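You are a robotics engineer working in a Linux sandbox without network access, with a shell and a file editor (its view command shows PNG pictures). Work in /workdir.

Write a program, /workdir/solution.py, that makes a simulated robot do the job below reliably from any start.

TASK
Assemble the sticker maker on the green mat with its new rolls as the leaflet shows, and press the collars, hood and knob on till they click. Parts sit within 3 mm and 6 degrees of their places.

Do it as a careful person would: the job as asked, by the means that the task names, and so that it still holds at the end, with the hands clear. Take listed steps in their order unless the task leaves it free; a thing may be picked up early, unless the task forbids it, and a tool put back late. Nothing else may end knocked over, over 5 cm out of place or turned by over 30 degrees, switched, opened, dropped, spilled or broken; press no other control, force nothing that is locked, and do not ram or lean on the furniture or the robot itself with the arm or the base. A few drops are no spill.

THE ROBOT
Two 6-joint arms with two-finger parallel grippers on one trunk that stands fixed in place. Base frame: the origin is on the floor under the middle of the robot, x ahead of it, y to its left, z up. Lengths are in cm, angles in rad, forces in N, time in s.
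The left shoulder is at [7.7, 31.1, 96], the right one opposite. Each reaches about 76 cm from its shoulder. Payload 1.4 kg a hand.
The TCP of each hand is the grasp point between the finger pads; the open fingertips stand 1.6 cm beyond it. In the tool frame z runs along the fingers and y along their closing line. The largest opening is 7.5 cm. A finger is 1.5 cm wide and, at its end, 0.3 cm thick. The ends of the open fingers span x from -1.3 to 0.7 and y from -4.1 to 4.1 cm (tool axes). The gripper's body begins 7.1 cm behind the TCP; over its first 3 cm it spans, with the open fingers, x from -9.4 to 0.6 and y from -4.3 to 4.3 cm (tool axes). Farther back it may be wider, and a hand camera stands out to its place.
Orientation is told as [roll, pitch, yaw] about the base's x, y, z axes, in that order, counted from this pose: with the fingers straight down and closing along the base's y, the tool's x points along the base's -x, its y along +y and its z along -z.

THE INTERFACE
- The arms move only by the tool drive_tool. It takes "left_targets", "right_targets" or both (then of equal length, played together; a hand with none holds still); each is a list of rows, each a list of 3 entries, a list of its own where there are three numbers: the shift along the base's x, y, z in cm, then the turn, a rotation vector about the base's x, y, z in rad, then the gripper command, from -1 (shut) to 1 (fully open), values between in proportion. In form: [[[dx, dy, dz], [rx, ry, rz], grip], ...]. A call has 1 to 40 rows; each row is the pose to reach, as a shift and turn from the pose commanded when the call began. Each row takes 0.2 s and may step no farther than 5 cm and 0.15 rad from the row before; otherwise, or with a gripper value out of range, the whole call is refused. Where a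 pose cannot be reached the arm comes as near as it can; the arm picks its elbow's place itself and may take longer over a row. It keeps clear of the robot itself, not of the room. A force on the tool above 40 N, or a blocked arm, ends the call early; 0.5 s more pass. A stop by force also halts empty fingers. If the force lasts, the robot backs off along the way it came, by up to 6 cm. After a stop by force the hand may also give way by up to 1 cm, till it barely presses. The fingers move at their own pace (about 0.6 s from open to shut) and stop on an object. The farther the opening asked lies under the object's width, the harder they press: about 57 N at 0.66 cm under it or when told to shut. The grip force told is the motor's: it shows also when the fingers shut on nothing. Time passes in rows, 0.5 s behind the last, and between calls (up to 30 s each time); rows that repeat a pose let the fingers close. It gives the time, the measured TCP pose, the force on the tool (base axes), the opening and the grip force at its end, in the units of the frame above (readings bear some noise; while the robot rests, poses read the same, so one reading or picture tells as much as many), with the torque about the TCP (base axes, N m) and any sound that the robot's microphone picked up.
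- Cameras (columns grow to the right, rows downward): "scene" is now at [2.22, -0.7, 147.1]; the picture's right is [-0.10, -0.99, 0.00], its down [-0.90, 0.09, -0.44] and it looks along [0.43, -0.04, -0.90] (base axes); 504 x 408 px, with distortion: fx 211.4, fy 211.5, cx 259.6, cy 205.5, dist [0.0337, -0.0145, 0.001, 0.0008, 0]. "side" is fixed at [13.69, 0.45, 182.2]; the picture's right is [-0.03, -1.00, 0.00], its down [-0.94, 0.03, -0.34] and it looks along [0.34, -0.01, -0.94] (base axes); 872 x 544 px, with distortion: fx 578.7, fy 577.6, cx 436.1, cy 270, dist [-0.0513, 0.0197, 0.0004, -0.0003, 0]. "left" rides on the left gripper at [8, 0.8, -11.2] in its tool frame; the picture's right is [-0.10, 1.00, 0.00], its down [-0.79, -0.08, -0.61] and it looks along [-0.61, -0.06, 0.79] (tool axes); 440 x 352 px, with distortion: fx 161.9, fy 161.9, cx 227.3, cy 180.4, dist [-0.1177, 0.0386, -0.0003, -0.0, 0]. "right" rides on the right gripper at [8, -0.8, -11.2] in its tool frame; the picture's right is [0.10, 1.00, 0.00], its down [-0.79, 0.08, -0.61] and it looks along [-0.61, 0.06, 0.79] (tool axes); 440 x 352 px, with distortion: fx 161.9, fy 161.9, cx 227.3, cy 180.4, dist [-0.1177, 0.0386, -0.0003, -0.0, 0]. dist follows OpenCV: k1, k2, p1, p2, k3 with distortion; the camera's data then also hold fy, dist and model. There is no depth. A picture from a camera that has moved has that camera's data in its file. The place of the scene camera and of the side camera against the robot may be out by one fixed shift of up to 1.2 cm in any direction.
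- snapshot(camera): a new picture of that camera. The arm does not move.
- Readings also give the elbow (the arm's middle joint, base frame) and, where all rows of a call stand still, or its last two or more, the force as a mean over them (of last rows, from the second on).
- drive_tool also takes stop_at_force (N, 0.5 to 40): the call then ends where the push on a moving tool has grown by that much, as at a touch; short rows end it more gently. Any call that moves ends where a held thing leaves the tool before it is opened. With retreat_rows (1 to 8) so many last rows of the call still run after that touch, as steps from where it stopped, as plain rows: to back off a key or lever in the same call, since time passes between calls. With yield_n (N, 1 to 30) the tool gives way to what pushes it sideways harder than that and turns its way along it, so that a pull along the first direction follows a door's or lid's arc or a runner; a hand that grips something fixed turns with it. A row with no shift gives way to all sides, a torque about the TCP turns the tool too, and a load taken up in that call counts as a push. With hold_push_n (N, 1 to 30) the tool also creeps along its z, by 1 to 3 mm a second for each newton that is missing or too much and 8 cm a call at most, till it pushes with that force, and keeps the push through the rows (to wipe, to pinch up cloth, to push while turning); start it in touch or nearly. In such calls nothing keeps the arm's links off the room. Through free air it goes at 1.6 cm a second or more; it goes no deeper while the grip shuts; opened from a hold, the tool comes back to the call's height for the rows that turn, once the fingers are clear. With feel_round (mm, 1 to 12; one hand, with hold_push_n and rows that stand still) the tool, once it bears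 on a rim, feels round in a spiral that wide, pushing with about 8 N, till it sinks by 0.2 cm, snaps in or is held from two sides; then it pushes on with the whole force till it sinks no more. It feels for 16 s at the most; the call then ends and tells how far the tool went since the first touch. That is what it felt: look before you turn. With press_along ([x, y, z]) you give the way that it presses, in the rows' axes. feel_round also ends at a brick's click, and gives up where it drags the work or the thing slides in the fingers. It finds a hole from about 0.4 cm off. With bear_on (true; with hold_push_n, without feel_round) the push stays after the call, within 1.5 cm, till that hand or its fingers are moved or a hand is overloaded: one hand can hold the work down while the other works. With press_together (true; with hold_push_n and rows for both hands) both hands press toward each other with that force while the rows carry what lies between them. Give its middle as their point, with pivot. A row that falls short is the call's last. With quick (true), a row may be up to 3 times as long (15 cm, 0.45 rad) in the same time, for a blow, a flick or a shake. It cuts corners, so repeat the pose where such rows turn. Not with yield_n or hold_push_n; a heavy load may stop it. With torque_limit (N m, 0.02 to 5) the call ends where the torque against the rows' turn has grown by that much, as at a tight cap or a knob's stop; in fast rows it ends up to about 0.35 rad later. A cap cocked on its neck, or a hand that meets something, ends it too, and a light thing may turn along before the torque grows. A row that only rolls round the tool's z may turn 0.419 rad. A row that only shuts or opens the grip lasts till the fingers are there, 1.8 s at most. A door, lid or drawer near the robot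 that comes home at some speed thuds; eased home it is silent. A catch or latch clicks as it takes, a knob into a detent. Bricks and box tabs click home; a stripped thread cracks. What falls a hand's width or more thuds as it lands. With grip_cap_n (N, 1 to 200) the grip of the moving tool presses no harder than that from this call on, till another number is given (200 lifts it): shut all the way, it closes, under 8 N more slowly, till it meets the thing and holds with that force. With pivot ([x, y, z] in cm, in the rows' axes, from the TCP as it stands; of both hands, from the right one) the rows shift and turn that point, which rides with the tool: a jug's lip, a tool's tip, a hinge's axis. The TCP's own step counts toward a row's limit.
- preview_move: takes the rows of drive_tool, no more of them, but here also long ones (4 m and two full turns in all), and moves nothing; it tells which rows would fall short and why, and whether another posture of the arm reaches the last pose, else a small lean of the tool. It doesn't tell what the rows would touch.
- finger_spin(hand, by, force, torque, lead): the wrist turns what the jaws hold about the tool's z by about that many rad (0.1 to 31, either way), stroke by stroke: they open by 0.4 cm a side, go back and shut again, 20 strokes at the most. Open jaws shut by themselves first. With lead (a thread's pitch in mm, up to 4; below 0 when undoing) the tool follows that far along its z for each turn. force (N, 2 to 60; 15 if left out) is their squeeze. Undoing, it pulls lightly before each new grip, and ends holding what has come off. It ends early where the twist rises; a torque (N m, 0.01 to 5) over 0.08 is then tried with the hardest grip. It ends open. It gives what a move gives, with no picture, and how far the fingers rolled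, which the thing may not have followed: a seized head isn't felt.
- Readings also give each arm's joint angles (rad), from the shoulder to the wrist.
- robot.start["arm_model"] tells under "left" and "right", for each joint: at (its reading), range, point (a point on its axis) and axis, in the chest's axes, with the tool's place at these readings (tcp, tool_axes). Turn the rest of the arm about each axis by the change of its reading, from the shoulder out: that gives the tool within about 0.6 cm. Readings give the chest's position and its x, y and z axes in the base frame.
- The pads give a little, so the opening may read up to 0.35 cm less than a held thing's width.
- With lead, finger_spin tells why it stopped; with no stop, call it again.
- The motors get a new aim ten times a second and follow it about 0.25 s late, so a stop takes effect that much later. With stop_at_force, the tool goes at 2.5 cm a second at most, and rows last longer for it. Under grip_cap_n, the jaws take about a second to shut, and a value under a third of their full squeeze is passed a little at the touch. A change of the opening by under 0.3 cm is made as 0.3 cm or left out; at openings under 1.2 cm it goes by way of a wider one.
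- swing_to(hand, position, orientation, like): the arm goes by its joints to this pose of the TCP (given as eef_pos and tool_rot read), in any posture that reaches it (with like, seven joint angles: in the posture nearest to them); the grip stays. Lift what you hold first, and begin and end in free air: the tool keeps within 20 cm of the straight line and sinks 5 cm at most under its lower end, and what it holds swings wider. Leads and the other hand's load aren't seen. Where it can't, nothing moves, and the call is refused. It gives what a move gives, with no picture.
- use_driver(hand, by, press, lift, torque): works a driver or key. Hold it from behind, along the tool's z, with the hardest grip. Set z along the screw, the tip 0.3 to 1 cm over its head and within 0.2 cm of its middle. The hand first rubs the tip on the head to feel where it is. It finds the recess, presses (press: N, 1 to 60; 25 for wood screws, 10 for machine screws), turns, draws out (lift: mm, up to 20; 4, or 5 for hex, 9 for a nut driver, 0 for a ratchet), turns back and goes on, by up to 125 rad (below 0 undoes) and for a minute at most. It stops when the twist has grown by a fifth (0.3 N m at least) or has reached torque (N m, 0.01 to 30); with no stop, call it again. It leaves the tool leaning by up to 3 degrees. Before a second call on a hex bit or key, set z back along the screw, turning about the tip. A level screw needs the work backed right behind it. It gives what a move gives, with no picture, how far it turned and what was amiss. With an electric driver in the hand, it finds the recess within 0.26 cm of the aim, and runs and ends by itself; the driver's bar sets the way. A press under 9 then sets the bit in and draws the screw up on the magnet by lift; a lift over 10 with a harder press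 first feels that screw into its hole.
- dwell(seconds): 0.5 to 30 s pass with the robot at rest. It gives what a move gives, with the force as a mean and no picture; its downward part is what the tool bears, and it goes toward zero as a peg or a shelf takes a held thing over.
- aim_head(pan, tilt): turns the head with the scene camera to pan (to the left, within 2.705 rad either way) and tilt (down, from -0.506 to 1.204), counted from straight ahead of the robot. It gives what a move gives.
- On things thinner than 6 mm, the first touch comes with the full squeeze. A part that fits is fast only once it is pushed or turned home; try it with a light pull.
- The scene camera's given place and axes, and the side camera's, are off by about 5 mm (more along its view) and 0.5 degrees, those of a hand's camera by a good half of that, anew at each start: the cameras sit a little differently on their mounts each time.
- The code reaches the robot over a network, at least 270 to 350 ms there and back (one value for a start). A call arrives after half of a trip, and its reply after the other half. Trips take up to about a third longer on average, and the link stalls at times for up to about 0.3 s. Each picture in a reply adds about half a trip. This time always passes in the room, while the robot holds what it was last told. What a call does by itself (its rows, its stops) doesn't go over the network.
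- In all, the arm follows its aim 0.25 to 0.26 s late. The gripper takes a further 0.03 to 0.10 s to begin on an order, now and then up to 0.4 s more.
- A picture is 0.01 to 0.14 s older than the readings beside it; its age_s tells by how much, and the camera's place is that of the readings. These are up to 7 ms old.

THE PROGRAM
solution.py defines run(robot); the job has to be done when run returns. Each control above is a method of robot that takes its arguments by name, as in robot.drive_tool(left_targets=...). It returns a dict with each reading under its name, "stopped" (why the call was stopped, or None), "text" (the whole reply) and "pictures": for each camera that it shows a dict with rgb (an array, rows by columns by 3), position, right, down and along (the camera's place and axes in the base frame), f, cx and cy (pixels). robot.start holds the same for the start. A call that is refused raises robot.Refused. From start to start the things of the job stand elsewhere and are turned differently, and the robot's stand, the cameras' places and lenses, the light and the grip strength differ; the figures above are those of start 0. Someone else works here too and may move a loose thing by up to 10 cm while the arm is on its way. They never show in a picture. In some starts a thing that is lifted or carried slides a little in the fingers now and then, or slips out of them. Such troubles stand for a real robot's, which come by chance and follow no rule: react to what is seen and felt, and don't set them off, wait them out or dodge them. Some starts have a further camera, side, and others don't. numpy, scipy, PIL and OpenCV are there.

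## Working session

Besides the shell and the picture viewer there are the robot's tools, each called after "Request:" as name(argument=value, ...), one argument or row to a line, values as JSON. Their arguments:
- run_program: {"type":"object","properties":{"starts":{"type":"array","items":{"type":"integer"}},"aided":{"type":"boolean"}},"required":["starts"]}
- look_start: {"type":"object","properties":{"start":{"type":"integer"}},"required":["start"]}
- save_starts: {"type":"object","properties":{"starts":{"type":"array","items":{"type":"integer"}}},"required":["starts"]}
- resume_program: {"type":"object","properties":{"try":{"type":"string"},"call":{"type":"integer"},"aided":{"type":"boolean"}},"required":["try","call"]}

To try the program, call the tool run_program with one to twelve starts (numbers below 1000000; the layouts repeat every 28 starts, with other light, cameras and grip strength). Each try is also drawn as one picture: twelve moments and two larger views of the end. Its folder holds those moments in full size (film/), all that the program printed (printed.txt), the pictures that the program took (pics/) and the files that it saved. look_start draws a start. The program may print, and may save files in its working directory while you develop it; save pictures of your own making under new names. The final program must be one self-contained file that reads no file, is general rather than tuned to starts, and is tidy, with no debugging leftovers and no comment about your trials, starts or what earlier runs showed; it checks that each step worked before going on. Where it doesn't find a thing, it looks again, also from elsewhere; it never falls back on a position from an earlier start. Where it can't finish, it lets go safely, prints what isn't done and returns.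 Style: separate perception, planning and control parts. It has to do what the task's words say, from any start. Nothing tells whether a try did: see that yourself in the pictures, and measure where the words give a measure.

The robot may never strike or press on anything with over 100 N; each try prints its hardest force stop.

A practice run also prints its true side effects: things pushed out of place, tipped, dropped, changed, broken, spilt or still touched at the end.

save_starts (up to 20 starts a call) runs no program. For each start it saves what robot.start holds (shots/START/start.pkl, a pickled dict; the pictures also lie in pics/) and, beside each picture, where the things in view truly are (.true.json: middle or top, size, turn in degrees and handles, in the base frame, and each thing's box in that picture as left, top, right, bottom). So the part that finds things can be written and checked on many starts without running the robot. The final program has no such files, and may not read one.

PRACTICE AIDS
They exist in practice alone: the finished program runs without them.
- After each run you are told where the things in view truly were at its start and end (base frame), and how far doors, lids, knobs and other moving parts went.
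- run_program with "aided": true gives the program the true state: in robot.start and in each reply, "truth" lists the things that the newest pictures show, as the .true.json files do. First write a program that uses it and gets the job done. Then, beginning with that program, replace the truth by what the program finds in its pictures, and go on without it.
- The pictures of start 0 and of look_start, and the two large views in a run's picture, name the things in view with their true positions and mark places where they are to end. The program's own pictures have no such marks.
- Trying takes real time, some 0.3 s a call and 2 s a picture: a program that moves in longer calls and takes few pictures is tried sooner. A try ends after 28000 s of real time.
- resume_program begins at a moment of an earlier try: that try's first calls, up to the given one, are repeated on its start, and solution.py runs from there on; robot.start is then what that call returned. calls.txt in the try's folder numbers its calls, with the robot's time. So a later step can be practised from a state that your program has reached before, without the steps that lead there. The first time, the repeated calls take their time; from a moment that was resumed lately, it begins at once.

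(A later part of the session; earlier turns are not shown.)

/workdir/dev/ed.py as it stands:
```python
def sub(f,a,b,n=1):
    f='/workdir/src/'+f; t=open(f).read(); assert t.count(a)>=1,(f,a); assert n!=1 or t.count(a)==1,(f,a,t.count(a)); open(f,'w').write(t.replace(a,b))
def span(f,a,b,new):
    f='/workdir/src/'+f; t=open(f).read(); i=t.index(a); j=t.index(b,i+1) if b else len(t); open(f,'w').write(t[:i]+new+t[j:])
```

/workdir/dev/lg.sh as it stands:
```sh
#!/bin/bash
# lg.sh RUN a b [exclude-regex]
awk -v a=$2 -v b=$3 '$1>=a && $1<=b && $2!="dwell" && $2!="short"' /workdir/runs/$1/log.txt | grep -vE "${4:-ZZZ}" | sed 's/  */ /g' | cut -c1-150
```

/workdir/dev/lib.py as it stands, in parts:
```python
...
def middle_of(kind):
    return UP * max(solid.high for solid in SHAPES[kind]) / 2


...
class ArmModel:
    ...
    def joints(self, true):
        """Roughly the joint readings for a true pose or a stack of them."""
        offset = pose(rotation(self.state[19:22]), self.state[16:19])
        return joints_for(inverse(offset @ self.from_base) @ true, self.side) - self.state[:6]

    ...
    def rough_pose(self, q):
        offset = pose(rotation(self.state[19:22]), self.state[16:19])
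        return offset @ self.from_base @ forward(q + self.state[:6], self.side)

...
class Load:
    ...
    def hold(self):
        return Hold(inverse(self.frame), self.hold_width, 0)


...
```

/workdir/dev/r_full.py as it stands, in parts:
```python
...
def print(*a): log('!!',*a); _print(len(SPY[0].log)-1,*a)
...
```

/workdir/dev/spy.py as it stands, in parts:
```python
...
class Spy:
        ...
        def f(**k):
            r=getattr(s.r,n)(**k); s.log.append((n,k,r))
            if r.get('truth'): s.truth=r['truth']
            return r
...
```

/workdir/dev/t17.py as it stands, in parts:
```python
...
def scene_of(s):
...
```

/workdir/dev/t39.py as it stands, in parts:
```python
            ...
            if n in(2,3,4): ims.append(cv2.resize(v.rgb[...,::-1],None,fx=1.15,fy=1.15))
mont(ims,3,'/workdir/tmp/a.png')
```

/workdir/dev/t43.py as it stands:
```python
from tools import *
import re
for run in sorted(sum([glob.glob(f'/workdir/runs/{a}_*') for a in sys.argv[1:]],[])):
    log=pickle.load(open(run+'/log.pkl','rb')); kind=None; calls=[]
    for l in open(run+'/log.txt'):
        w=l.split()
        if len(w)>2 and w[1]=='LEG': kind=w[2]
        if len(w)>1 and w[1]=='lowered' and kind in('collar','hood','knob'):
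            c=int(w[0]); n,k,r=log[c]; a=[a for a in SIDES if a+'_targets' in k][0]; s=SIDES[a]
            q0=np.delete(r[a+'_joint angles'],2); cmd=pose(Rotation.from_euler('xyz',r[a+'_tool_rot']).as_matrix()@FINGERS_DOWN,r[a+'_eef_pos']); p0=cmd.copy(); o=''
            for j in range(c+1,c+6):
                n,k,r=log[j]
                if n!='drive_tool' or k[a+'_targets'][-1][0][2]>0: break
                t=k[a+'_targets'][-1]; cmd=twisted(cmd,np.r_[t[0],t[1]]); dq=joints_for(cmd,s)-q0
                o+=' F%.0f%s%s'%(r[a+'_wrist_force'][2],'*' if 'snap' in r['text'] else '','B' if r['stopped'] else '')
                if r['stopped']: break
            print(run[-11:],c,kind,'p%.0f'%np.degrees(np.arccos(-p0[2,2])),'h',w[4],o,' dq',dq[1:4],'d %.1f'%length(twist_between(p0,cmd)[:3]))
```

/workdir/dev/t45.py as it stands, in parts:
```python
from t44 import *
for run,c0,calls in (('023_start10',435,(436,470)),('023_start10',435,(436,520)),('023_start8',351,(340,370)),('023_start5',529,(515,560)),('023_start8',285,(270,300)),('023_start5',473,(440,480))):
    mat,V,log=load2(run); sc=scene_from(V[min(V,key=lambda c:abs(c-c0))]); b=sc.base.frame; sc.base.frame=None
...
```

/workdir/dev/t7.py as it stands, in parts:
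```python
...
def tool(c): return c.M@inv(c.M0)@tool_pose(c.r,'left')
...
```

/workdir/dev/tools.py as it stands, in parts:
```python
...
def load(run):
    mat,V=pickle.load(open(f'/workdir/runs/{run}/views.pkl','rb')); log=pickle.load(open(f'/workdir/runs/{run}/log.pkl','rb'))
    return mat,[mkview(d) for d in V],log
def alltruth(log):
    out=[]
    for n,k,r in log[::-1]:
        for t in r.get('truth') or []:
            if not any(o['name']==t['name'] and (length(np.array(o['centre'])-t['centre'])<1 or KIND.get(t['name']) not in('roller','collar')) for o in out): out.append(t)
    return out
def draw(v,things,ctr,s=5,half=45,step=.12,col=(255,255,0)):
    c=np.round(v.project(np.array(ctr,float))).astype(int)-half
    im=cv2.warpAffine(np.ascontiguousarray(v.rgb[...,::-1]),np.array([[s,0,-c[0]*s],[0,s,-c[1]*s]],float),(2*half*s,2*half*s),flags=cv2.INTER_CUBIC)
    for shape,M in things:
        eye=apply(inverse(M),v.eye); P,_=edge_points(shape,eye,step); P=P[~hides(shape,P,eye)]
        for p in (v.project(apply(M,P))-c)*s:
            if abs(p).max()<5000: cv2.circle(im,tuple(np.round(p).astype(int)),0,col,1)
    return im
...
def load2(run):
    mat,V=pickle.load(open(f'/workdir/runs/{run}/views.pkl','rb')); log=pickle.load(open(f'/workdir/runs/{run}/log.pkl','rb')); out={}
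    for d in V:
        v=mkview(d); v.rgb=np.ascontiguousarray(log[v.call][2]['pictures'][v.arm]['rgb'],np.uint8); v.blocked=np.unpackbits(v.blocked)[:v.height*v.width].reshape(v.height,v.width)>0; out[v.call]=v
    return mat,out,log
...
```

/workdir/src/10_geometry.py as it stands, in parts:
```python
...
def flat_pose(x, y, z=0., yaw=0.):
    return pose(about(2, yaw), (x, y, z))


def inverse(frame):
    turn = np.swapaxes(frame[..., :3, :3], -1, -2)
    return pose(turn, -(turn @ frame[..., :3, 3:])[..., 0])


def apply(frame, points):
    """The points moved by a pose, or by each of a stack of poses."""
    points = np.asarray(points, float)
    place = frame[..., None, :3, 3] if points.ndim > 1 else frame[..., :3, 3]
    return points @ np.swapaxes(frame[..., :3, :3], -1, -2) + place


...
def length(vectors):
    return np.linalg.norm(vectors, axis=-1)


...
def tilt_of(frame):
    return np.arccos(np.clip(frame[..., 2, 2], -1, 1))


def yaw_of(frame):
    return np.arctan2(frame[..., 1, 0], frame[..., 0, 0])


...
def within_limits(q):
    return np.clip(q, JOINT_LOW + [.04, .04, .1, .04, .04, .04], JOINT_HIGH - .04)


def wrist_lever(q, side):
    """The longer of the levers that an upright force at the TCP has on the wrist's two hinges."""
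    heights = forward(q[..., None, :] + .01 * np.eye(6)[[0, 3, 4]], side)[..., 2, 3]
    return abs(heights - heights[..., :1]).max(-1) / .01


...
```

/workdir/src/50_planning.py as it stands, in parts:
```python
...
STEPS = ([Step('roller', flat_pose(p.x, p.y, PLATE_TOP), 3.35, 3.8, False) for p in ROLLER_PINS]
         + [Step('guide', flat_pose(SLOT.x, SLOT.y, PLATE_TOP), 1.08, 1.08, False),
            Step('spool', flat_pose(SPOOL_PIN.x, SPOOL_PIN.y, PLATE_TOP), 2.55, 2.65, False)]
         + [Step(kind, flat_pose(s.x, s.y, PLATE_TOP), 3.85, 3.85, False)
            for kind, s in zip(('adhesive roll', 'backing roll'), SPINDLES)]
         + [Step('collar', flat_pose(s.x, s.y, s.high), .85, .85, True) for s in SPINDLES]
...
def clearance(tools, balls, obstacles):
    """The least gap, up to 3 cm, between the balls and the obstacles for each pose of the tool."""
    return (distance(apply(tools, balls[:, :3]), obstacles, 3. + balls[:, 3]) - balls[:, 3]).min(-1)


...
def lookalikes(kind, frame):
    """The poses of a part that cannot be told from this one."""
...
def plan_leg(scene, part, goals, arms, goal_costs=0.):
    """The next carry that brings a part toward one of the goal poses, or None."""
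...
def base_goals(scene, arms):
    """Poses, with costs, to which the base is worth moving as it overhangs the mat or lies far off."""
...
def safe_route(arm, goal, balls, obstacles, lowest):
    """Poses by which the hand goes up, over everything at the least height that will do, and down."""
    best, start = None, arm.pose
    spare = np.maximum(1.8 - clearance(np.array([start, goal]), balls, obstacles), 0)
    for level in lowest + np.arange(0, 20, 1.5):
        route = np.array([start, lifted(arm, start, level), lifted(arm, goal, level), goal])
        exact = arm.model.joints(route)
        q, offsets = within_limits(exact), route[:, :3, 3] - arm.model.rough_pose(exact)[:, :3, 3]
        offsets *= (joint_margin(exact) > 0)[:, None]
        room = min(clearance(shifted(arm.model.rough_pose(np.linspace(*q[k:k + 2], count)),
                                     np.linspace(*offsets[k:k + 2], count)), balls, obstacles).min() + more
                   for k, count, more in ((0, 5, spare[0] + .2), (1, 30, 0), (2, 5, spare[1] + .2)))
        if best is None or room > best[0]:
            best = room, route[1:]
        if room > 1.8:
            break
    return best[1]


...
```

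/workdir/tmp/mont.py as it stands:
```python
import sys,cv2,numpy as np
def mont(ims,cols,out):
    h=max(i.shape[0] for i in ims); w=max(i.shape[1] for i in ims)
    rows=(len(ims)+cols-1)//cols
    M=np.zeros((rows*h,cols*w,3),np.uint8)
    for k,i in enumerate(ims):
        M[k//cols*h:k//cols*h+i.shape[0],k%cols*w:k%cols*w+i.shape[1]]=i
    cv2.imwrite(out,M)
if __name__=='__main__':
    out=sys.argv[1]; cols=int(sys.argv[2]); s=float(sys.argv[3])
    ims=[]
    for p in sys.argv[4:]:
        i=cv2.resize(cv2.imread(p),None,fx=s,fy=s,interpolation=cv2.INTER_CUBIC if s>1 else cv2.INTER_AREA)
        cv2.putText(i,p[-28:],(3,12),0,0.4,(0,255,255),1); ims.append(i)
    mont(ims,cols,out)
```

```bash
cd /workdir/dev; python - <<'EOF'
from ed import *
span('50_planning.py','''        exact = arm.model.joints(route)''','''        if best is None or room''','''        q = within_limits(arm.model.joints(route))
        room = min(clearance(arm.model.rough_pose(np.linspace(*q[k:k + 2], count)), balls, obstacles).min() + more
                   for k, count, more in ((0, 5, spare[0] + .2), (1, 30, 0), (2, 5, spare[1] + .2)))
''')
EOF
python build.py r_full.py; cat > t46.py <<'EOF'
from t17 import *
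def st(leg,T):
    q=leg.arm.model.joints(T@leg.hold.frame); return 'p%.0f e%.2f'%(np.degrees(np.arccos(-(T@leg.hold.frame)[2,2])),q[2]),q[2],wrist_lever(q,leg.arm.side)
def one(s):
    sc,arms,mat=scene_of(s); out='%d: base %s'%(s,apply(mat,sc.base.frame[:3,3])[:2].round())
    goals,costs=base_goals(sc,arms); leg=plan_leg(sc,sc.base,goals,arms,costs) if len(goals) else None
    if leg: out+=' ->%s (%s c%.0f)'%(apply(mat,leg.put[:3,3])[:2].round(),st(leg,leg.take)[0],leg.cost); sc.base.frame=leg.put
    elif len(goals): out+=' NOLEG'
    n=0
    for step in STEPS:
        for it in range(4):
            goals=lookalikes(step.kind,sc.base.frame@step.seat)
            c=[(plan_leg(sc,p,goals,arms),p) for p in sc.parts if p.kind==step.kind and p.seat is None]
            c=[x for x in c if x[0]]
            if not c: out+=' [%s FAIL]'%step.kind; p=[p for p in sc.parts if p.kind==step.kind and p.seat is None][0]; p.seat=step.seat; p.frame=None; break
            leg,p=min(c,key=lambda x:x[0].cost); n+=1
            a,b=st(leg,leg.take),st(leg,leg.put)
            if a[1]<.68: out+=' |%s take %s'%(step.kind[:3],a[0])
            if b[1]<.68 or leg.last and step.clicks and b[2]>7.5: out+=' |%s put %s L%.0f'%(step.kind[:3],b[0],b[2])
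            if leg.last: p.seat=step.seat; p.frame=None; break
            p.frame=leg.put if tilt_of(leg.put)>1 else flat_pose(*leg.put[:2,3],0,yaw_of(leg.put))
    return out+'  legs %d'%n
if __name__=='__main__':
    from multiprocessing import Pool
    for o in Pool(2).imap(one,[int(a) for a in sys.argv[1:]] or range(28)): print(o,flush=True)
EOF
time python t46.py
```

```text
2089 lines
0: base [62. -4.] ->[57. -6.] (p38 e0.93 c10) |hoo put p46 e0.81 L8 |kno put p40 e0.75 L11  legs 12
1: base [44.  3.]  legs 12
2: base [43. -5.]  legs 11
3: base [54.  6.] ->[49.  9.] (p14 e0.80 c5)  legs 11
4: base [54. -7.] [spool FAIL]  legs 11
5: base [49.  0.] ->[43.  2.] (p22 e1.13 c5)  legs 12
6: base [57.  7.] ->[52.  6.] (p22 e0.99 c6) |hoo put p38 e0.95 L8  legs 11
7: base [48. -1.]  legs 10
8: base [55.  4.] ->[49.  7.] (p30 e0.86 c6) |hoo put p30 e1.04 L8  legs 10
9: base [58.  6.] ->[55.  2.] (p30 e1.13 c7) [knob FAIL]  legs 9
10: base [58. -8.] ->[54. -8.] (p22 e0.88 c6)  legs 11
11: base [44.  5.]  legs 10
12: base [44. -2.]  legs 11
13: base [54. -2.] |col put p30 e0.76 L8  legs 13
14: base [ 47. -14.]  legs 10
15: base [49.  3.]  legs 15
16: base [ 48. -12.]  legs 11
17: base [43.  0.]  legs 14
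18: base [54.  3.] |spo take p35 e0.64 [collar FAIL] |hoo put p38 e0.68 L6  legs 11
19: base [62. -4.] ->[52.  1.] (p38 e0.85 c7)  legs 11
20: base [46. -1.]  legs 11
21: base [55.  5.] ->[50.  5.] (p22 e0.77 c5)  legs 10
22: base [ 54. -13.]  legs 10
23: base [53. -2.]  legs 11
24: base [49.  7.]  legs 11
25: base [66. -3.] ->[55. -3.] (p30 e0.75 c10) |hoo put p30 e1.08 L8  legs 12
26: base [48. -4.]  legs 12
27: base [52.  4.] ->[46.  1.] (p22 e1.01 c5)  legs 12
real	1m45.296s
user	3m24.058s
sys	0m1.239s
```

Request:
run_program(
  starts=[0,3,6,10,12,13,14,15],
  aided=true,
)

```text
start 0: the program ran to its end; ended at 1549 s after 881 calls; force stops 0; side effects: none; picture: runs/024_start0/film.png
truly, at the start (base frame, cm): sticker maker base middle [62.2, -4.1, 77.8], turned -16.0 degrees; adhesive roll middle [55.5, 19.4, 76.8], turned -180.0 degrees; pinch roller middle [39.9, -4.6, 76.8], turned -124.0 degrees; backing paper roll middle [47.7, 11.1, 76.8], turned -178.0 degrees; pinch roller middle [68.1, 18.9, 76.8], turned 40.0 degrees; take-up spool middle [47.0, 27.4, 78.2], turned -85.0 degrees; exit guide middle [44.5, -8.0, 76.9], turned -90.0 degrees; retaining collar middle [38.3, 25.3, 75.0], turned -49.0 degrees; retaining collar middle [39.5, 14.7, 75.4], turned 162.0 degrees; clear hood middle [61.0, -24.2, 78.5], turned -90.0 degrees; winding knob middle [41.4, -18.8, 75.8], turned -122.0 degrees
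truly, at the end (base frame, cm): sticker maker base middle [57.1, -2.2, 77.8], turned -4.0 degrees; adhesive roll middle [52.3, 1.4, 77.8], turned 159.0 degrees; pinch roller middle [58.4, -1.2, 77.8], turned -91.0 degrees; backing paper roll middle [51.9, -5.2, 77.8], turned -177.0 degrees; pinch roller middle [58.2, -3.2, 77.8], turned -16.0 degrees; take-up spool middle [62.8, 0.9, 79.2], turned -146.0 degrees; exit guide middle [62.6, -4.1, 77.9], turned 177.0 degrees; retaining collar middle [51.9, -5.1, 80.3], turned -163.0 degrees; retaining collar middle [52.3, 1.5, 80.3], turned 155.0 degrees; clear hood middle [57.1, -2.1, 79.6], turned -4.0 degrees; winding knob middle [62.8, 0.9, 82.3], turned -117.0 degrees
286 Note: the roller does not go onto its place.
535 The collar is no longer where it was.
535 Note: the collar has been moved.
614 Note: the right hand was stopped (stopped in row 6 (right hand): the held thing left the tool; the commanded pose is now the measured one).
614 Note: the hood slipped out of the fingers.
881 LEFT []

start 3: the program ran to its end; ended at 1214 s after 693 calls; force stops 0; side effects: none; picture: runs/024_start3/film.png
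truly, at the start (base frame, cm): sticker maker base middle [54.3, 5.6, 77.8], turned 166.0 degrees; adhesive roll middle [32.2, 20.5, 76.8], turned 107.0 degrees; pinch roller middle [31.7, -2.3, 76.8], turned -68.0 degrees; backing paper roll middle [50.2, 31.5, 76.8], turned 135.0 degrees; pinch roller middle [60.8, 28.9, 76.8], turned 42.0 degrees; take-up spool middle [34.3, -22.3, 78.2], turned -95.0 degrees; exit guide middle [34.5, -3.0, 76.9], turned -90.0 degrees; retaining collar middle [29.8, -9.6, 75.4], turned 5.0 degrees; retaining collar middle [61.5, 21.0, 75.1], turned 24.0 degrees; clear hood middle [51.0, -19.2, 78.5], turned -90.0 degrees; winding knob middle [40.4, -11.7, 75.8], turned -155.0 degrees; green project board middle [45.0, 3.0, 74.9], turned -90.0 degrees
truly, at the end (base frame, cm): sticker maker base middle [48.8, 9.2, 77.8], turned 167.0 degrees; adhesive roll middle [52.9, 4.7, 77.8], turned 105.0 degrees; pinch roller middle [47.4, 8.4, 77.8], turned -126.0 degrees; backing paper roll middle [54.4, 11.2, 77.8], turned 69.0 degrees; pinch roller middle [48.0, 10.4, 77.8], turned -64.0 degrees; take-up spool middle [42.7, 7.1, 79.2], turned -67.0 degrees; exit guide middle [43.7, 12.0, 77.9], turned 167.0 degrees; retaining collar middle [53.0, 4.8, 80.3], turned 46.0 degrees; retaining collar middle [42.8, 25.0, 75.4], turned 107.0 degrees; clear hood middle [51.0, -19.2, 78.5], turned -90.0 degrees; winding knob middle [40.4, -11.7, 75.8], turned -155.0 degrees
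284 Note: the fingers did not shut on the collar.
389 Note: the collar does not go home.
427 The collar has slid in the fingers.
443 Note: the collar does not go home.
516 Note: the collar does not go home.
569 Note: the collar does not go home.
624 Note: the collar does not go home.
663 The collar has slid in the fingers.
679 Note: the collar does not go home.
692 Cannot go on: too much went amiss
693 LEFT ['collar', 'hood', 'knob']

start 6: the program ran to its end; ended at 1236 s after 668 calls; force stops 1, the hardest at 40 N; side effects: none; picture: runs/024_start6/film.png
truly, at the start (base frame, cm): sticker maker base middle [56.7, 6.9, 77.8], turned 177.0 degrees; adhesive roll middle [67.0, 25.3, 76.6], turned 108.0 degrees; pinch roller middle [61.0, 18.6, 76.8], turned -120.0 degrees; backing paper roll middle [34.8, 34.7, 76.8], turned -2.0 degrees; pinch roller middle [52.6, 17.6, 76.8], turned -115.0 degrees; take-up spool middle [34.7, 24.6, 78.2], turned -155.0 degrees; exit guide middle [39.1, 2.3, 76.9], turned -91.0 degrees; retaining collar middle [47.8, 40.3, 75.4], turned -125.0 degrees; retaining collar middle [51.5, 26.0, 75.4], turned 30.0 degrees; clear hood middle [54.7, -16.5, 78.5], turned -108.0 degrees; winding knob middle [38.6, 15.4, 75.8], turned -129.0 degrees; green project board middle [49.8, 8.1, 74.9], turned -91.0 degrees
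truly, at the end (base frame, cm): sticker maker base middle [51.1, 6.5, 77.8], turned 178.0 degrees; adhesive roll middle [56.0, 3.0, 77.8], turned 72.0 degrees; pinch roller middle [50.0, 7.5, 77.8], turned 159.0 degrees; backing paper roll middle [56.2, 9.5, 77.8], turned -107.0 degrees; pinch roller middle [50.0, 5.5, 77.8], turned -113.0 degrees; take-up spool middle [45.6, 3.2, 79.2], turned -162.0 degrees; exit guide middle [45.7, 8.3, 77.9], turned 178.0 degrees; retaining collar middle [56.3, 9.5, 80.3], turned -159.0 degrees; retaining collar middle [56.0, 2.9, 80.3], turned -18.0 degrees; clear hood middle [51.2, 6.4, 79.6], turned 178.0 degrees; winding knob middle [45.6, 3.2, 82.3], turned -132.0 degrees
523 Note: the base is not where it was.
549 Note: the right hand was stopped (stopped in row 5 (right hand): the force on the tool passed its limit at 40 N (the readings are from after the stop); the commanded pose is now the measured one).
595 Note: the hood is not where it was.
668 LEFT []

start 10: the program ran to its end; ended at 867 s after 488 calls; force stops 0; side effects: none; picture: runs/024_start10/film.png
truly, at the start (base frame, cm): sticker maker base middle [58.0, -8.1, 77.8], turned 100.0 degrees; adhesive roll middle [45.4, 24.0, 76.8], turned 179.0 degrees; pinch roller middle [39.9, 23.2, 76.8], turned 39.0 degrees; backing paper roll middle [56.9, 24.6, 76.8], turned -77.0 degrees; pinch roller middle [50.1, 16.8, 76.8], turned 123.0 degrees; take-up spool middle [37.1, 3.0, 78.2], turned 44.0 degrees; exit guide middle [39.4, -14.3, 76.9], turned -90.0 degrees; retaining collar middle [59.7, 15.7, 75.4], turned 11.0 degrees; retaining collar middle [43.5, 14.3, 75.4], turned -76.0 degrees; clear hood middle [57.3, -33.1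, 78.5], turned 115.0 degrees; winding knob middle [36.5, -30.6, 75.8], turned -109.0 degrees; green project board middle [49.8, -8.3, 74.9], turned -90.0 degrees
truly, at the end (base frame, cm): sticker maker base middle [53.5, -8.2, 77.8], turned 99.0 degrees; adhesive roll middle [51.1, -13.7, 77.8], turned 92.0 degrees; pinch roller middle [54.4, -6.9, 77.8], turned 5.0 degrees; backing paper roll middle [57.6, -12.7, 77.8], turned -71.0 degrees; pinch roller middle [52.3, -7.2, 77.8], turned 133.0 degrees; take-up spool middle [49.3, -3.3, 79.2], turned 1.0 degrees; exit guide middle [54.2, -2.4, 77.9], turned -81.0 degrees; retaining collar middle [57.5, -12.6, 80.3], turned -42.0 degrees; retaining collar middle [51.0, -13.6, 80.3], turned -90.0 degrees; clear hood middle [53.5, -8.2, 79.6], turned 99.0 degrees; winding knob middle [49.3, -3.3, 82.3], turned -83.0 degrees
208 Note: the left hand was stopped (stopped in row 5 (left hand): the held thing left the tool; the commanded pose is now the measured one).
208 Note: the adhesive roll slipped out of the fingers.
448 The knob is no longer where it was.
448 Note: the knob has been moved.
488 LEFT []

start 12: the program ran to its end; ended at 646 s after 334 calls; force stops 0; side effects: none; picture: runs/024_start12/film.png
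truly, at the start (base frame, cm): sticker maker base middle [43.5, -2.0, 77.8], turned -90.0 degrees; adhesive roll middle [30.8, 21.9, 76.8], turned -153.0 degrees; pinch roller middle [36.9, 12.4, 76.8], turned 127.0 degrees; backing paper roll middle [44.2, 11.9, 76.8], turned -64.0 degrees; pinch roller middle [25.4, -3.8, 76.8], turned 76.0 degrees; take-up spool middle [54.3, 4.5, 78.2], turned 165.0 degrees; exit guide middle [29.5, -8.0, 76.9], turned -90.0 degrees; retaining collar middle [29.6, 2.9, 75.4], turned -174.0 degrees; retaining collar middle [49.1, 27.5, 75.4], turned 117.0 degrees; clear hood middle [44.0, -22.3, 78.5], turned 6.0 degrees; winding knob middle [23.4, 7.5, 75.6], turned 107.0 degrees; green project board middle [40.0, -2.0, 74.9], turned -90.0 degrees
truly, at the end (base frame, cm): sticker maker base middle [43.4, -2.0, 77.8], turned -90.0 degrees; adhesive roll middle [46.7, 3.0, 77.8], turned -174.0 degrees; pinch roller middle [42.4, -3.2, 77.8], turned 164.0 degrees; backing paper roll middle [40.1, 3.0, 77.8], turned -48.0 degrees; pinch roller middle [44.6, -3.2, 77.8], turned 44.0 degrees; take-up spool middle [46.9, -7.6, 79.2], turned 158.0 degrees; exit guide middle [41.9, -7.7, 77.9], turned -90.0 degrees; retaining collar middle [46.8, 3.0, 80.3], turned -165.0 degrees; retaining collar middle [40.2, 3.0, 80.3], turned 68.0 degrees; clear hood middle [43.5, -2.0, 79.6], turned -90.0 degrees; winding knob middle [46.9, -7.6, 82.3], turned -157.0 degrees
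284 Note: the knob is not to be seen from here.
334 LEFT []

start 13: the program ran to its end; ended at 1553 s after 798 calls; force stops 0; side effects: none; picture: runs/024_start13/film.png
truly, at the start (base frame, cm): sticker maker base middle [54.0, -1.8, 77.8], turned 110.0 degrees; adhesive roll middle [43.0, 32.0, 76.6], turned 84.0 degrees; pinch roller middle [54.6, 26.7, 76.8], turned 146.0 degrees; backing paper roll middle [46.0, 15.3, 76.8], turned -2.0 degrees; pinch roller middle [31.6, -12.2, 76.8], turned 109.0 degrees; take-up spool middle [29.6, 14.2, 78.2], turned 51.0 degrees; exit guide middle [34.5, -8.0, 76.9], turned -90.0 degrees; retaining collar middle [60.1, 19.9, 75.4], turned -82.0 degrees; retaining collar middle [51.3, 21.2, 75.4], turned -28.0 degrees; clear hood middle [49.4, -28.2, 78.5], turned 80.0 degrees; winding knob middle [28.3, -18.1, 75.5], turned -37.0 degrees; green project board middle [45.0, -2.0, 74.9], turned -90.0 degrees
truly, at the end (base frame, cm): sticker maker base middle [50.9, -10.0, 77.8], turned -90.0 degrees; adhesive roll middle [54.2, -4.9, 77.8], turned 88.0 degrees; pinch roller middle [49.9, -11.1, 77.8], turned -23.0 degrees; backing paper roll middle [47.7, -5.0, 77.8], turned 129.0 degrees; pinch roller middle [51.9, -11.1, 77.8], turned -93.0 degrees; take-up spool middle [54.4, -15.4, 79.2], turned -152.0 degrees; exit guide middle [49.5, -15.5, 77.9], turned 90.0 degrees; retaining collar middle [47.6, -5.0, 80.3], turned -11.0 degrees; retaining collar middle [54.2, -5.0, 80.3], turned 100.0 degrees; clear hood middle [50.9, -10.0, 79.6], turned -90.0 degrees; winding knob middle [28.3, -18.2, 75.5], turned -37.0 degrees
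581 Note: a move was refused (row 3 steps farther than a row can; nothing moved).
595 Note: the hood is not where it was.
679 Note: the base is not where it was.
703 Note: the hood is not where it was.
796 Cannot go on: the base is not to be found
797 LEFT ['hood', 'knob']

start 14: the program ran to its end; ended at 679 s after 372 calls; force stops 0; side effects: none; picture: runs/024_start14/film.png
truly, at the start (base frame, cm): sticker maker base middle [47.3, -14.0, 77.8], turned -89.0 degrees; adhesive roll middle [45.2, 15.1, 76.8], turned -11.0 degrees; pinch roller middle [33.4, -12.0, 76.8], turned -2.0 degrees; backing paper roll middle [53.3, 8.9, 76.8], turned 27.0 degrees; pinch roller middle [38.4, 16.2, 76.8], turned -152.0 degrees; take-up spool middle [28.4, -21.8, 78.2], turned 77.0 degrees; exit guide middle [33.4, -20.3, 76.9], turned -89.0 degrees; retaining collar middle [52.2, 17.1, 75.4], turned 77.0 degrees; retaining collar middle [32.1, -15.5, 75.4], turned 2.0 degrees; clear hood middle [53.0, -32.9, 78.5], turned -9.0 degrees; winding knob middle [28.2, -28.6, 75.8], turned 90.0 degrees; green project board middle [43.8, -14.1, 74.9], turned -89.0 degrees
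truly, at the end (base frame, cm): sticker maker base middle [47.2, -14.0, 77.8], turned -88.0 degrees; adhesive roll middle [50.3, -8.8, 77.8], turned -28.0 degrees; pinch roller middle [48.3, -15.1, 77.8], turned -27.0 degrees; backing paper roll middle [43.7, -9.1, 77.8], turned 9.0 degrees; pinch roller middle [46.2, -15.2, 77.8], turned 156.0 degrees; take-up spool middle [50.7, -19.3, 79.2], turned 48.0 degrees; exit guide middle [45.8, -19.5, 77.9], turned -89.0 degrees; retaining collar middle [43.7, -9.0, 80.3], turned 51.0 degrees; retaining collar middle [50.3, -8.8, 80.3], turned -39.0 degrees; clear hood middle [47.2, -13.9, 79.6], turned -88.0 degrees; winding knob middle [50.7, -19.3, 82.3], turned 60.0 degrees
372 LEFT []

start 15: the program ran to its end; ended at 937 s after 502 calls; force stops 0; side effects: none; picture: runs/024_start15/film.png
truly, at the start (base frame, cm): sticker maker base middle [48.6, 3.4, 77.8], turned -91.0 degrees; adhesive roll middle [62.6, 26.1, 76.6], turned -61.0 degrees; pinch roller middle [63.6, 11.5, 75.0], turned -102.0 degrees; backing paper roll middle [62.1, 1.7, 76.6], turned -25.0 degrees; pinch roller middle [38.9, 13.9, 76.8], turned -123.0 degrees; take-up spool middle [34.6, 29.6, 78.2], turned 86.0 degrees; exit guide middle [34.5, -2.2, 76.9], turned -91.0 degrees; retaining collar middle [28.7, 14.7, 75.0], turned -140.0 degrees; retaining collar middle [34.0, 14.8, 75.4], turned 105.0 degrees; clear hood middle [56.3, -18.0, 78.5], turned -100.0 degrees; winding knob middle [35.0, -23.7, 75.8], turned 41.0 degrees; green project board middle [45.2, 3.5, 74.9], turned -91.0 degrees
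truly, at the end (base frame, cm): sticker maker base middle [48.6, 3.4, 77.8], turned -91.0 degrees; adhesive roll middle [52.1, 8.3, 77.8], turned -91.0 degrees; pinch roller middle [47.5, 2.3, 77.8], turned 77.0 degrees; backing paper roll middle [45.4, 8.5, 77.8], turned -81.0 degrees; pinch roller middle [49.6, 2.2, 77.8], turned -130.0 degrees; take-up spool middle [51.9, -2.1, 79.2], turned 100.0 degrees; exit guide middle [46.9, -2.2, 77.9], turned -91.0 degrees; retaining collar middle [45.4, 8.5, 80.3], turned 161.0 degrees; retaining collar middle [52.0, 8.3, 80.3], turned 111.0 degrees; clear hood middle [48.6, 3.4, 79.6], turned -92.0 degrees; winding knob middle [51.9, -2.1, 82.3], turned 59.0 degrees
68 The roller is no longer where it was.
68 Note: the roller has been moved.
502 LEFT []
```

```bash
cd /workdir/dev; ./lg.sh 024_start3 255 445 "inhand|hover"; python t43.py 024 | grep "start3\|start0"
```

```text
 255 lowered [0.7 -0.0 1.1 | -0.1 -0.0 0.2]
 256 press 0 [1.9, -2.6, 7.7]
 257 press 0 [-0.2, 0.6, 12.5]
 258 press 1 [-3.3, 1.8, 17.9]
 259 pressed [0.1 -0.2 0.0 | -0.1 -0.2 0.2]
 267 LEG collar left c13.9 w2.4 take y-6 p23 [16.25 17.99] t37 put y-50 p54 [12. 24.] t6 relay
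 271 refit collar [-0.1 -0.0 -0.0 | 0.1 0.0 -0.4] 0.77 n175 T(0.8 0.1 -0.4 t36/37) 
 273 refit collar [-0.6 0.3 0.4 | 0.0 0.1 -0.1] 0.77 n178 T(1.4 -0.1 -0.8 t36/37) 
 281 refit collar [0.3 -0.1 -0.4 | -0.1 -0.2 0.3] 0.75 n172 T(1.1 0.0 -0.4 t36/37) 
 283 grasp [4.8 -0.7 -2.3 | 0.3 0.6 0.2]
 284 !! Note: the fingers did not shut on the collar.
 294 LEG collar left c6.5 w2.4 take y-37 p40 [20.87 17.87] t0 put y26 p40 [9.67 8.03] t0 
 296 refit collar [-0.2 -0.1 -0.0 | 0.0 0.0 0.1] 0.80 n55 T(-0.5 0.4 0.3 t180/0) 
 298 refit collar [-0.0 0.1 -0.0 | -0.0 -0.0 -0.2] 0.77 n53 T(-0.5 0.4 0.3 t180/0) 
 303 refit collar [0.3 -0.4 -0.0 | -0.0 -0.0 -0.1] 0.70 n50 T(-0.8 0.8 0.3 t180/0) 
 303 grasp [-0.6 -0.9 -0.2 | -0.2 0.2 -0.1]
 305 held [-1.9 0.0 3.0 | 0.1 0.1 0.1] [0.0 0.4 0.0 | -0.2 0.0 0.2] 2.26
 309 refit base [-0.0 -0.2 0.0 | 0.0 -0.0 -0.1] 0.68 n442 
 311 refit base [0.0 0.0 0.0 | 0.0 -0.0 0.0] 0.65 n481 
 314 touch [0.6 -0.7 6.8 | 0.1 -0.3 0.1]
 315 press 1 [-1.6, 1.3, 3.8]
 316 pushed [1.7 -1.0 7.2 | 0.1 -0.8 0.0]
 321 touch [1.9 -1.7 6.9 | -0.5 -0.6 -0.0]
 326 touch [1.7 -1.1 7.0 | -0.4 -0.8 -0.1]
 329 refit base [0.0 0.1 0.0 | 0.0 -0.0 -0.0] 0.66 n488 
 332 touch [0.5 -0.8 7.0 | -0.0 -0.5 0.0]
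 333 press 1 [0.2, -0.2, 5.9]
 334 pushed [0.8 -1.5 6.6 | 0.0 -0.3 -0.0]
 339 touch [1.1 -0.2 6.8 | -0.5 -0.5 0.2]
 340 press 1 [1.0, -1.4, 6.1]
 341 pushed [2.3 -0.7 7.0 | -0.4 -0.6 0.0]
 346 touch [0.8 -0.9 9.1 | -0.4 -0.7 0.0]
 347 press 1 [-0.8, 0.2, 3.8]
 348 pushed [0.9 -1.4 7.9 | -0.4 -0.8 -0.1]
 351 refit base [-0.0 -0.1 0.0 | 0.0 -0.0 -0.0] 0.66 n491 
 354 touch [2.2 -0.7 6.8 | -0.2 -0.6 0.1]
 355 press 1 [-1.4, -0.3, 5.5]
 356 pushed [2.6 -0.8 6.8 | -0.1 -0.6 0.2]
 361 touch [0.9 -0.4 7.8 | -0.4 -0.3 0.1]
 362 press 1 [-0.7, 0.2, 5.0]
 363 pushed [1.1 0.4 6.3 | -0.4 -0.5 0.0]
 368 touch [1.9 -0.9 5.9 | 0.1 -0.6 0.1]
 369 lowered [1.9 0.7 1.5 | 0.1 -0.5 0.2]
 370 press 1 [-0.3, 1.0, 8.8]
 371 press 1 [-0.7, 1.3, 14.1]
 372 press 1 [-2.8, 2.1, 20.9]
 373 press 1 [-1.1, 1.7, 25.8]
 374 pressed [3.3 3.0 -2.0 | 0.5 -0.8 1.1]
 376 lowered [2.2 1.1 -1.9 | 0.1 -0.5 0.6]
 377 press 1 [-0.5, 0.1, 10.3]
 378 press 1 [-0.5, 0.6, 15.4]
 379 press 1 [-1.1, 0.1, 21.7]
 380 press 1 [-1.1, 1.0, 27.8]
 381 pressed [3.9 2.5 -1.9 | 0.5 -0.6 0.4]
 383 lowered [3.1 1.3 -1.9 | 0.3 -0.4 0.3]
 384 press 1 [-1.5, 1.1, 8.7]
 385 press 1 [-0.1, 0.5, 15.1]
 386 press 1 [-1.5, 1.1, 21.9]
 387 press 1 [-3.7, 0.6, 26.8]
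 388 pressed [3.9 2.4 -1.9 | 0.5 -0.4 0.3]
 389 !! Note: the collar does not go home.
 399 refit collar [-3.6 -0.0 0.0 | -0.0 0.0 0.0] 0.86 n55 T(-0.1 0.2 0.2 t180/0) 
 399 LEG collar left c5.0 w2.4 take y-0 p20 [ 9.51 20.08] t0 put y-24 p20 [9.66 8. ] t0 
 401 refit collar [-0.1 0.1 -0.0 | 0.0 -0.0 -0.1] 0.80 n57 T(-0.0 0.1 0.3 t180/0) 
 403 refit collar [-0.0 -0.1 -0.0 | -0.0 0.0 -0.1] 0.78 n57 T(0.0 0.2 0.3 t180/0) 
 406 refit collar [-0.0 0.1 -0.0 | -0.0 -0.0 -0.1] 0.77 n57 T(0.1 0.2 0.3 t180/0) 
 406 grasp [0.5 -0.6 -0.1 | 0.1 -0.3 -0.2]
 408 held [-0.2 0.0 -0.0 | 0.1 -0.1 0.1] [0.0 -0.0 0.0 | 0.2 0.0 -0.1] 2.24
 412 refit base [-1.9 0.9 0.0 | -0.0 -0.0 1.0] 0.71 n670 
 414 refit base [-0.0 0.1 0.0 | -0.0 -0.0 -0.1] 0.71 n630 
 417 touch [-0.2 0.1 7.9 | 0.1 0.1 0.0]
 418 press 1 [0.4, -0.8, 3.1]
 419 pushed [-0.5 0.3 0.7 | 0.3 0.1 0.1]
 420 lowered [-0.2 1.9 0.1 | 0.3 0.2 0.3]
 421 press 1 [0.3, 0.7, 6.6]
 422 press 1 [-0.6, 0.4, 13.6]
 423 press 1 [-0.6, 1.0, 19.4]
 424 press 1 [-2.5, 1.9, 25.0]
 425 press 1 [-0.7, 0.8, 26.2]
 426 pressed [0.3 0.6 -0.1 | -0.2 0.3 0.3]
 427 !! The collar has slid in the fingers.
 428 lowered [0.6 0.6 -8.1 | -0.1 -0.0 -0.1]
 429 press 1 [-0.9, 1.0, 5.3]
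 430 press 1 [-0.2, 0.7, 13.4]
 431 press 1 [-0.5, 0.2, 20.6]
 432 press 1 [-2.3, 1.7, 24.5]
 433 press 1 [-1.1, 1.2, 26.2]
 434 pressed [0.6 1.1 -8.5 | -0.0 0.1 0.1]
 436 lowered [0.4 1.1 -8.3 | -0.1 -0.0 -0.3]
 437 press 1 [1.8, 0.3, 7.9]
 438 press 1 [-0.8, 1.2, 13.7]
 439 press 1 [-0.4, 0.8, 19.1]
 440 press 1 [-2.2, 1.9, 24.1]
 441 press 1 [-1.7, 1.3, 26.1]
 442 pressed [-0.3 1.0 -8.2 | -0.3 -0.1 -0.1]
 443 !! Note: the collar does not go home.
/024_start0 520 collar p23 h 2.0  F8 F13 F19*  dq [0.12 0.07 0.11] d 10.8
/024_start0 596 collar p22 h 0.7  F8 F13 F19*  dq [0.12 0.07 0.11] d 10.4
/024_start0 730 hood p47 h 3.6  F4 F11 F16 F-0B  dq [0.17 0.1  0.18] d 16.9
/024_start0 736 hood p47 h 1.1  F10 F14 F-1B  dq [0.13 0.08 0.15] d 13.5
/024_start0 741 hood p46 h 0.0  F7 F14 F19*  dq [0.13 0.08 0.15] d 13.5
/024_start0 868 knob p45 h 6.7  F6 F-0B  dq [0.1  0.06 0.16] d 11.6
/024_start0 872 knob p44 h 1.8  F8 F-0B  dq [0.1  0.06 0.16] d 11.6
/024_start0 876 knob p45 h 2.2  F9 F-1*B  dq [0.1  0.06 0.16] d 11.7
/024_start3 255 collar p21 h 1.1  F8 F12 F18*  dq [0.12 0.07 0.1 ] d 10.4
/024_start3 369 collar p39 h 1.5  F9 F14 F21 F26 F2B  dq [0.18 0.11 0.17] d 16.2
/024_start3 376 collar p39 h -1.9  F10 F15 F22 F28 F2B  dq [0.18 0.1  0.17] d 16.2
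/024_start3 383 collar p39 h -1.9  F9 F15 F22 F27 F1B  dq [0.18 0.11 0.17] d 16.2
/024_start3 420 collar p16 h 0.1  F7 F14 F19 F25 F26  dq [0.18 0.1  0.08] d 13.4
/024_start3 428 collar p16 h -8.1  F5 F13 F21 F24 F26  dq [0.18 0.1  0.08] d 13.5
/024_start3 436 collar p16 h -8.3  F8 F14 F19 F24 F26  dq [0.18 0.1  0.08] d 13.5
/024_start3 493 collar p22 h 1.6  F6 F11 F18 F23 F26  dq [0.18 0.1  0.1 ] d 14.0
/024_start3 501 collar p23 h 0.3  F7 F12 F18 F24 F27  dq [0.18 0.1  0.1 ] d 14.1
/024_start3 509 collar p23 h -0.3  F7 F14 F18 F26 F27  dq [0.18 0.1  0.1 ] d 14.1
/024_start3 546 collar p17 h -0.4  F7 F12 F19 F25 F28  dq [0.18 0.09 0.07] d 13.1
/024_start3 554 collar p17 h -0.4  F6 F12 F18 F23 F26  dq [0.18 0.1  0.07] d 13.2
/024_start3 562 collar p17 h -0.2  F8 F14 F20 F25 F27  dq [0.18 0.1  0.06] d 13.2
/024_start3 601 collar p5 h 1.7  F8 F13 F18 F25 F28  dq [0.18 0.09 0.02] d 13.3
/024_start3 609 collar p5 h -0.1  F7 F12 F18 F24 F26  dq [0.18 0.09 0.02] d 13.3
/024_start3 617 collar p5 h 0.8  F8 F14 F19 F25 F29  dq [0.18 0.1  0.02] d 13.3
/024_start3 656 collar p11 h -0.4  F8 F12 F18 F24 F26  dq [0.18 0.1  0.03] d 13.7
/024_start3 664 collar p11 h -0.6  F6 F13 F19 F24 F27  dq [0.18 0.1  0.03] d 13.6
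/024_start3 672 collar p10 h 2.4  F6 F12 F18 F23 F29  dq [0.18 0.1  0.03] d 13.6
```

```bash
cd /workdir/dev; cat > t47.py <<'EOF'
from tools import *
mat,V,log=load2('024_start3'); ims=[]
cs=sorted(V)
def im(c,kind,k=0,s=7,half=26):
    v=V[c]; tool=v.frame@inverse(v.mount)
    fr=min([f for kk,f in v.things if kk==kind and f is not None],key=lambda f:length(f[:3,3]-tool[:3,3]))
    o=draw(v,[],apply(fr,middle_of(kind)),s,half); cv2.putText(o,str(c),(4,16),0,.6,(0,255,255),2); return o
a=[c for c in cs if 225<c<243]; print(a)
row1=[im(c,'collar') for c in a[:3]]
row2=[im(c,'collar') for c in (401,403,406)]
row3=[im(c,'collar') for c in (271,273,281)]
cv2.imwrite('/workdir/tmp/a.png',np.vstack([np.hstack(r) for r in (row1,row2,row3)]))
for run in ('023_start5','024_start15'):
    log=pickle.load(open(f'/workdir/runs/{run}/log.pkl','rb'))
    print(run,[t for t in log[0][2]['truth'] if 'roller' in t['name']][:2])
    print([(t['name'],t['tilt']) for t in alltruth(log) if 'roll' in t['name']])
EOF
python t47.py; ./lg.sh 024_start3 222 243 "inhand|hover" | grep -n "LEG\|refit"; grep "LEG roller" ../runs/023_start5/log.txt ../runs/024_start15/log.txt
```

```text
[233, 235, 237, 241]
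023_start5 [{'name': 'pinch roller', 'centre': [57.9, 16.8, 75.0], 'size': [2.0, 1.9, 3.8], 'yaw': 88.0, 'tilt': 90, 'foot_top_z': [73.6, 76.3]}, {'name': 'pinch roller', 'centre': [47.9, 33.5, 75.0], 'size': [2.0, 1.9, 3.8], 'yaw': 12.0, 'tilt': 90, 'foot_top_z': [73.7, 76.2]}]
[('adhesive roll', 0), ('pinch roller', 180), ('backing paper roll', 0), ('pinch roller', 0), ('pinch roller', 180), ('pinch roller', 180), ('pinch roller', 180), ('pinch roller', 180), ('pinch roller', 180), ('pinch roller', 179), ('pinch roller', 180), ('pinch roller', 90), ('pinch roller', 90), ('pinch roller', 0), ('pinch roller', 0), ('pinch roller', 0), ('pinch roller', 0), ('pinch roller', 1), ('pinch roller', 1), ('pinch roller', 0), ('pinch roller', 14), ('pinch roller', 90), ('pinch roller', 90)]
024_start15 [{'name': 'pinch roller', 'centre': [63.6, 11.5, 75.0], 'size': [2.0, 1.9, 3.8], 'yaw': -102.0, 'tilt': 90, 'foot_top_z': [73.7, 76.2]}, {'name': 'pinch roller', 'centre': [38.9, 13.9, 76.8], 'size': [2.0, 1.9, 3.8], 'yaw': -123.0, 'tilt': 0, 'foot_top_z': [74.9, 78.7]}]
[('adhesive roll', 0), ('pinch roller', 180), ('backing paper roll', 0), ('pinch roller', 0), ('pinch roller', 179), ('pinch roller', 180), ('pinch roller', 180), ('pinch roller', 180), ('pinch roller', 179), ('pinch roller', 180), ('pinch roller', 91), ('pinch roller', 90), ('pinch roller', 0), ('pinch roller', 0), ('pinch roller', 0), ('pinch roller', 0), ('pinch roller', 0)]
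1: 222 refit base [-0.0 0.0 0.0 | -0.0 -0.0 0.0] 0.61 n686 
8: 233 LEG collar left c5.1 w2.4 take y-61 p25 [-15.15 -12.58] t1 put y-24 p25 [8.03 1.65] t0 
9: 235 refit collar [-0.2 -0.1 0.0 | -0.0 -0.0 -2.2] 0.83 n57 T(-0.3 -0.1 0.2 t0/1) 
10: 237 refit collar [-0.2 -0.1 0.0 | -0.0 0.0 -2.2] 0.81 n56 T(-0.1 0.1 0.2 t0/1) 
11: 241 refit collar [0.1 -0.1 -0.0 | -0.0 0.0 0.0] 0.72 n56 T(-0.1 0.2 0.2 t0/1) 
../runs/023_start5/log.txt:  61 LEG roller left c11.4 w2.0 take y101 p-35 [ 9.35 33.41] t90 put y-60 p55 [10. 22.] t0 relay
../runs/023_start5/log.txt:  83 LEG roller left c4.5 w2.0 take y-20 p5 [10.05 21.87] t0 put y-56 p5 [4.66 5.48] t0 
../runs/023_start5/log.txt: 116 LEG roller left c11.7 w2.0 take y-3 p45 [20.67 18.42] t90 put y80 p-45 [ 8. 24.] t0 relay
../runs/023_start5/log.txt: 137 LEG roller left c4.6 w2.0 take y-10 p10 [ 7.98 23.9 ] t0 put y-66 p10 [5.5  3.57] t0 
../runs/024_start15/log.txt:  32 LEG roller left c4.8 w2.0 take y-24 p15 [-6.46 10.3 ] t0 put y-30 p15 [ 4.57 -1.2 ] t0 
../runs/024_start15/log.txt:  66 LEG roller left c5.1 w2.0 take y-20 p15 [-6.48 10.31] t0 put y-0 p15 [ 2.46 -1.19] t0 
../runs/024_start15/log.txt:  81 LEG roller left c12.3 w2.0 take y-10 p45 [20.11  8.08] t90 put y100 p-45 [ 2. 28.] t0 relay
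../runs/024_start15/log.txt: 106 LEG roller left c5.1 w2.0 take y-0 p15 [ 2.1  28.08] t0 put y-0 p15 [ 2.46 -1.19] t0 
```

View /workdir/tmp/a.png

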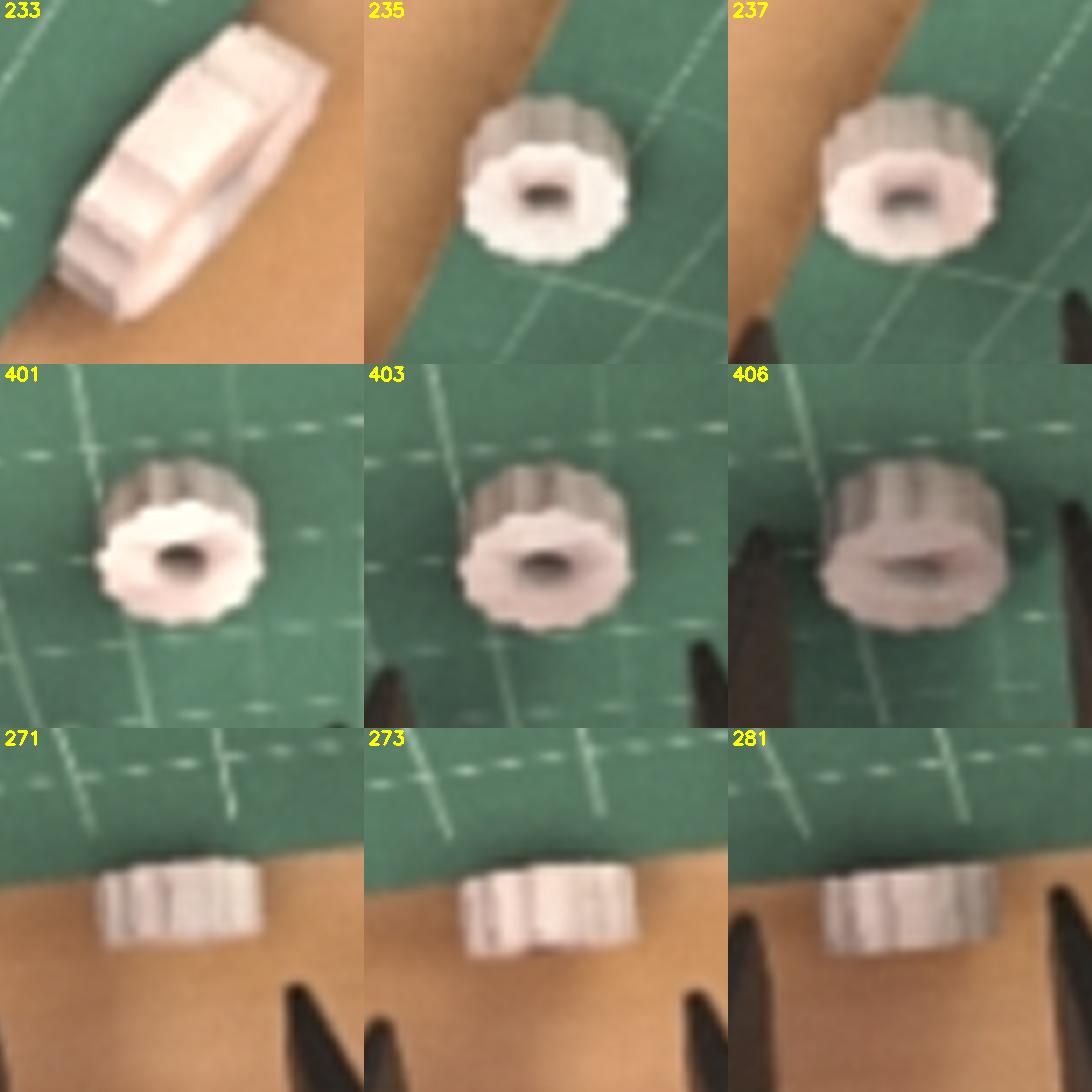

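```bash
cd /workdir/dev; cat > t48.py <<'EOF'
from tools import *
def row(run,calls,kind='roller',s=7,half=22,z=3.8):
    mat,V,log=load2(run); out=[]
    for c in calls:
        c=min(V,key=lambda k:abs(k-c)); v=V[c]; tool=v.frame@inverse(v.mount)
        fr=min([f for kk,f in v.things if kk==kind and f is not None],key=lambda f:length(f[:3,3]-tool[:3,3]))
        o=draw(v,[],apply(fr,[0,0,z]),s,half); o=np.clip(o*1.8,0,255).astype(np.uint8); cv2.putText(o,run[-7:]+' '+str(c),(4,16),0,.6,(0,255,255),2); out.append(o)
    return np.hstack(out)
if __name__=='__main__':
    cv2.imwrite('/workdir/tmp/a.png',np.vstack([row('024_start15',(34,36,40,106)),row('024_start15',(106,108,110,114)),row('023_start5',(85,87,139,141))]))
EOF
python t48.py; python - <<'EOF'
import pickle
for run in ('023_start5','024_start15'):
    log=pickle.load(open(f'/workdir/runs/{run}/log.pkl','rb'))
    for c in (83,106,137,160): print(run,c,[(t['centre'],t['tilt']) for k in range(c,c+4) for t in log[k][2].get('truth') or [] if 'pinch' in t['name']][:2])
EOF
```

```text
023_start5 83 [([57.9, 16.8, 75.0], 90), ([49.2, 20.1, 76.8], 0)]
023_start5 106 [([57.9, 16.8, 75.0], 90), ([43.9, 3.7, 78.8], 0)]
023_start5 137 [([47.1, 22.1, 76.8], 180), ([43.9, 3.7, 77.8], 0)]
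023_start5 160 [([44.7, 1.8, 77.9], 180), ([43.9, 3.7, 77.8], 0)]
024_start15 83 [([63.6, 11.5, 75.0], 90), ([49.6, 2.2, 77.8], 0)]
024_start15 106 [([47.9, 31.5, 76.8], 180), ([49.6, 2.2, 77.8], 0)]
024_start15 137 [([47.5, 2.2, 77.8], 180), ([49.6, 2.2, 77.8], 0)]
024_start15 160 [([47.5, 2.2, 77.8], 180), ([49.6, 2.2, 77.8], 0)]
```

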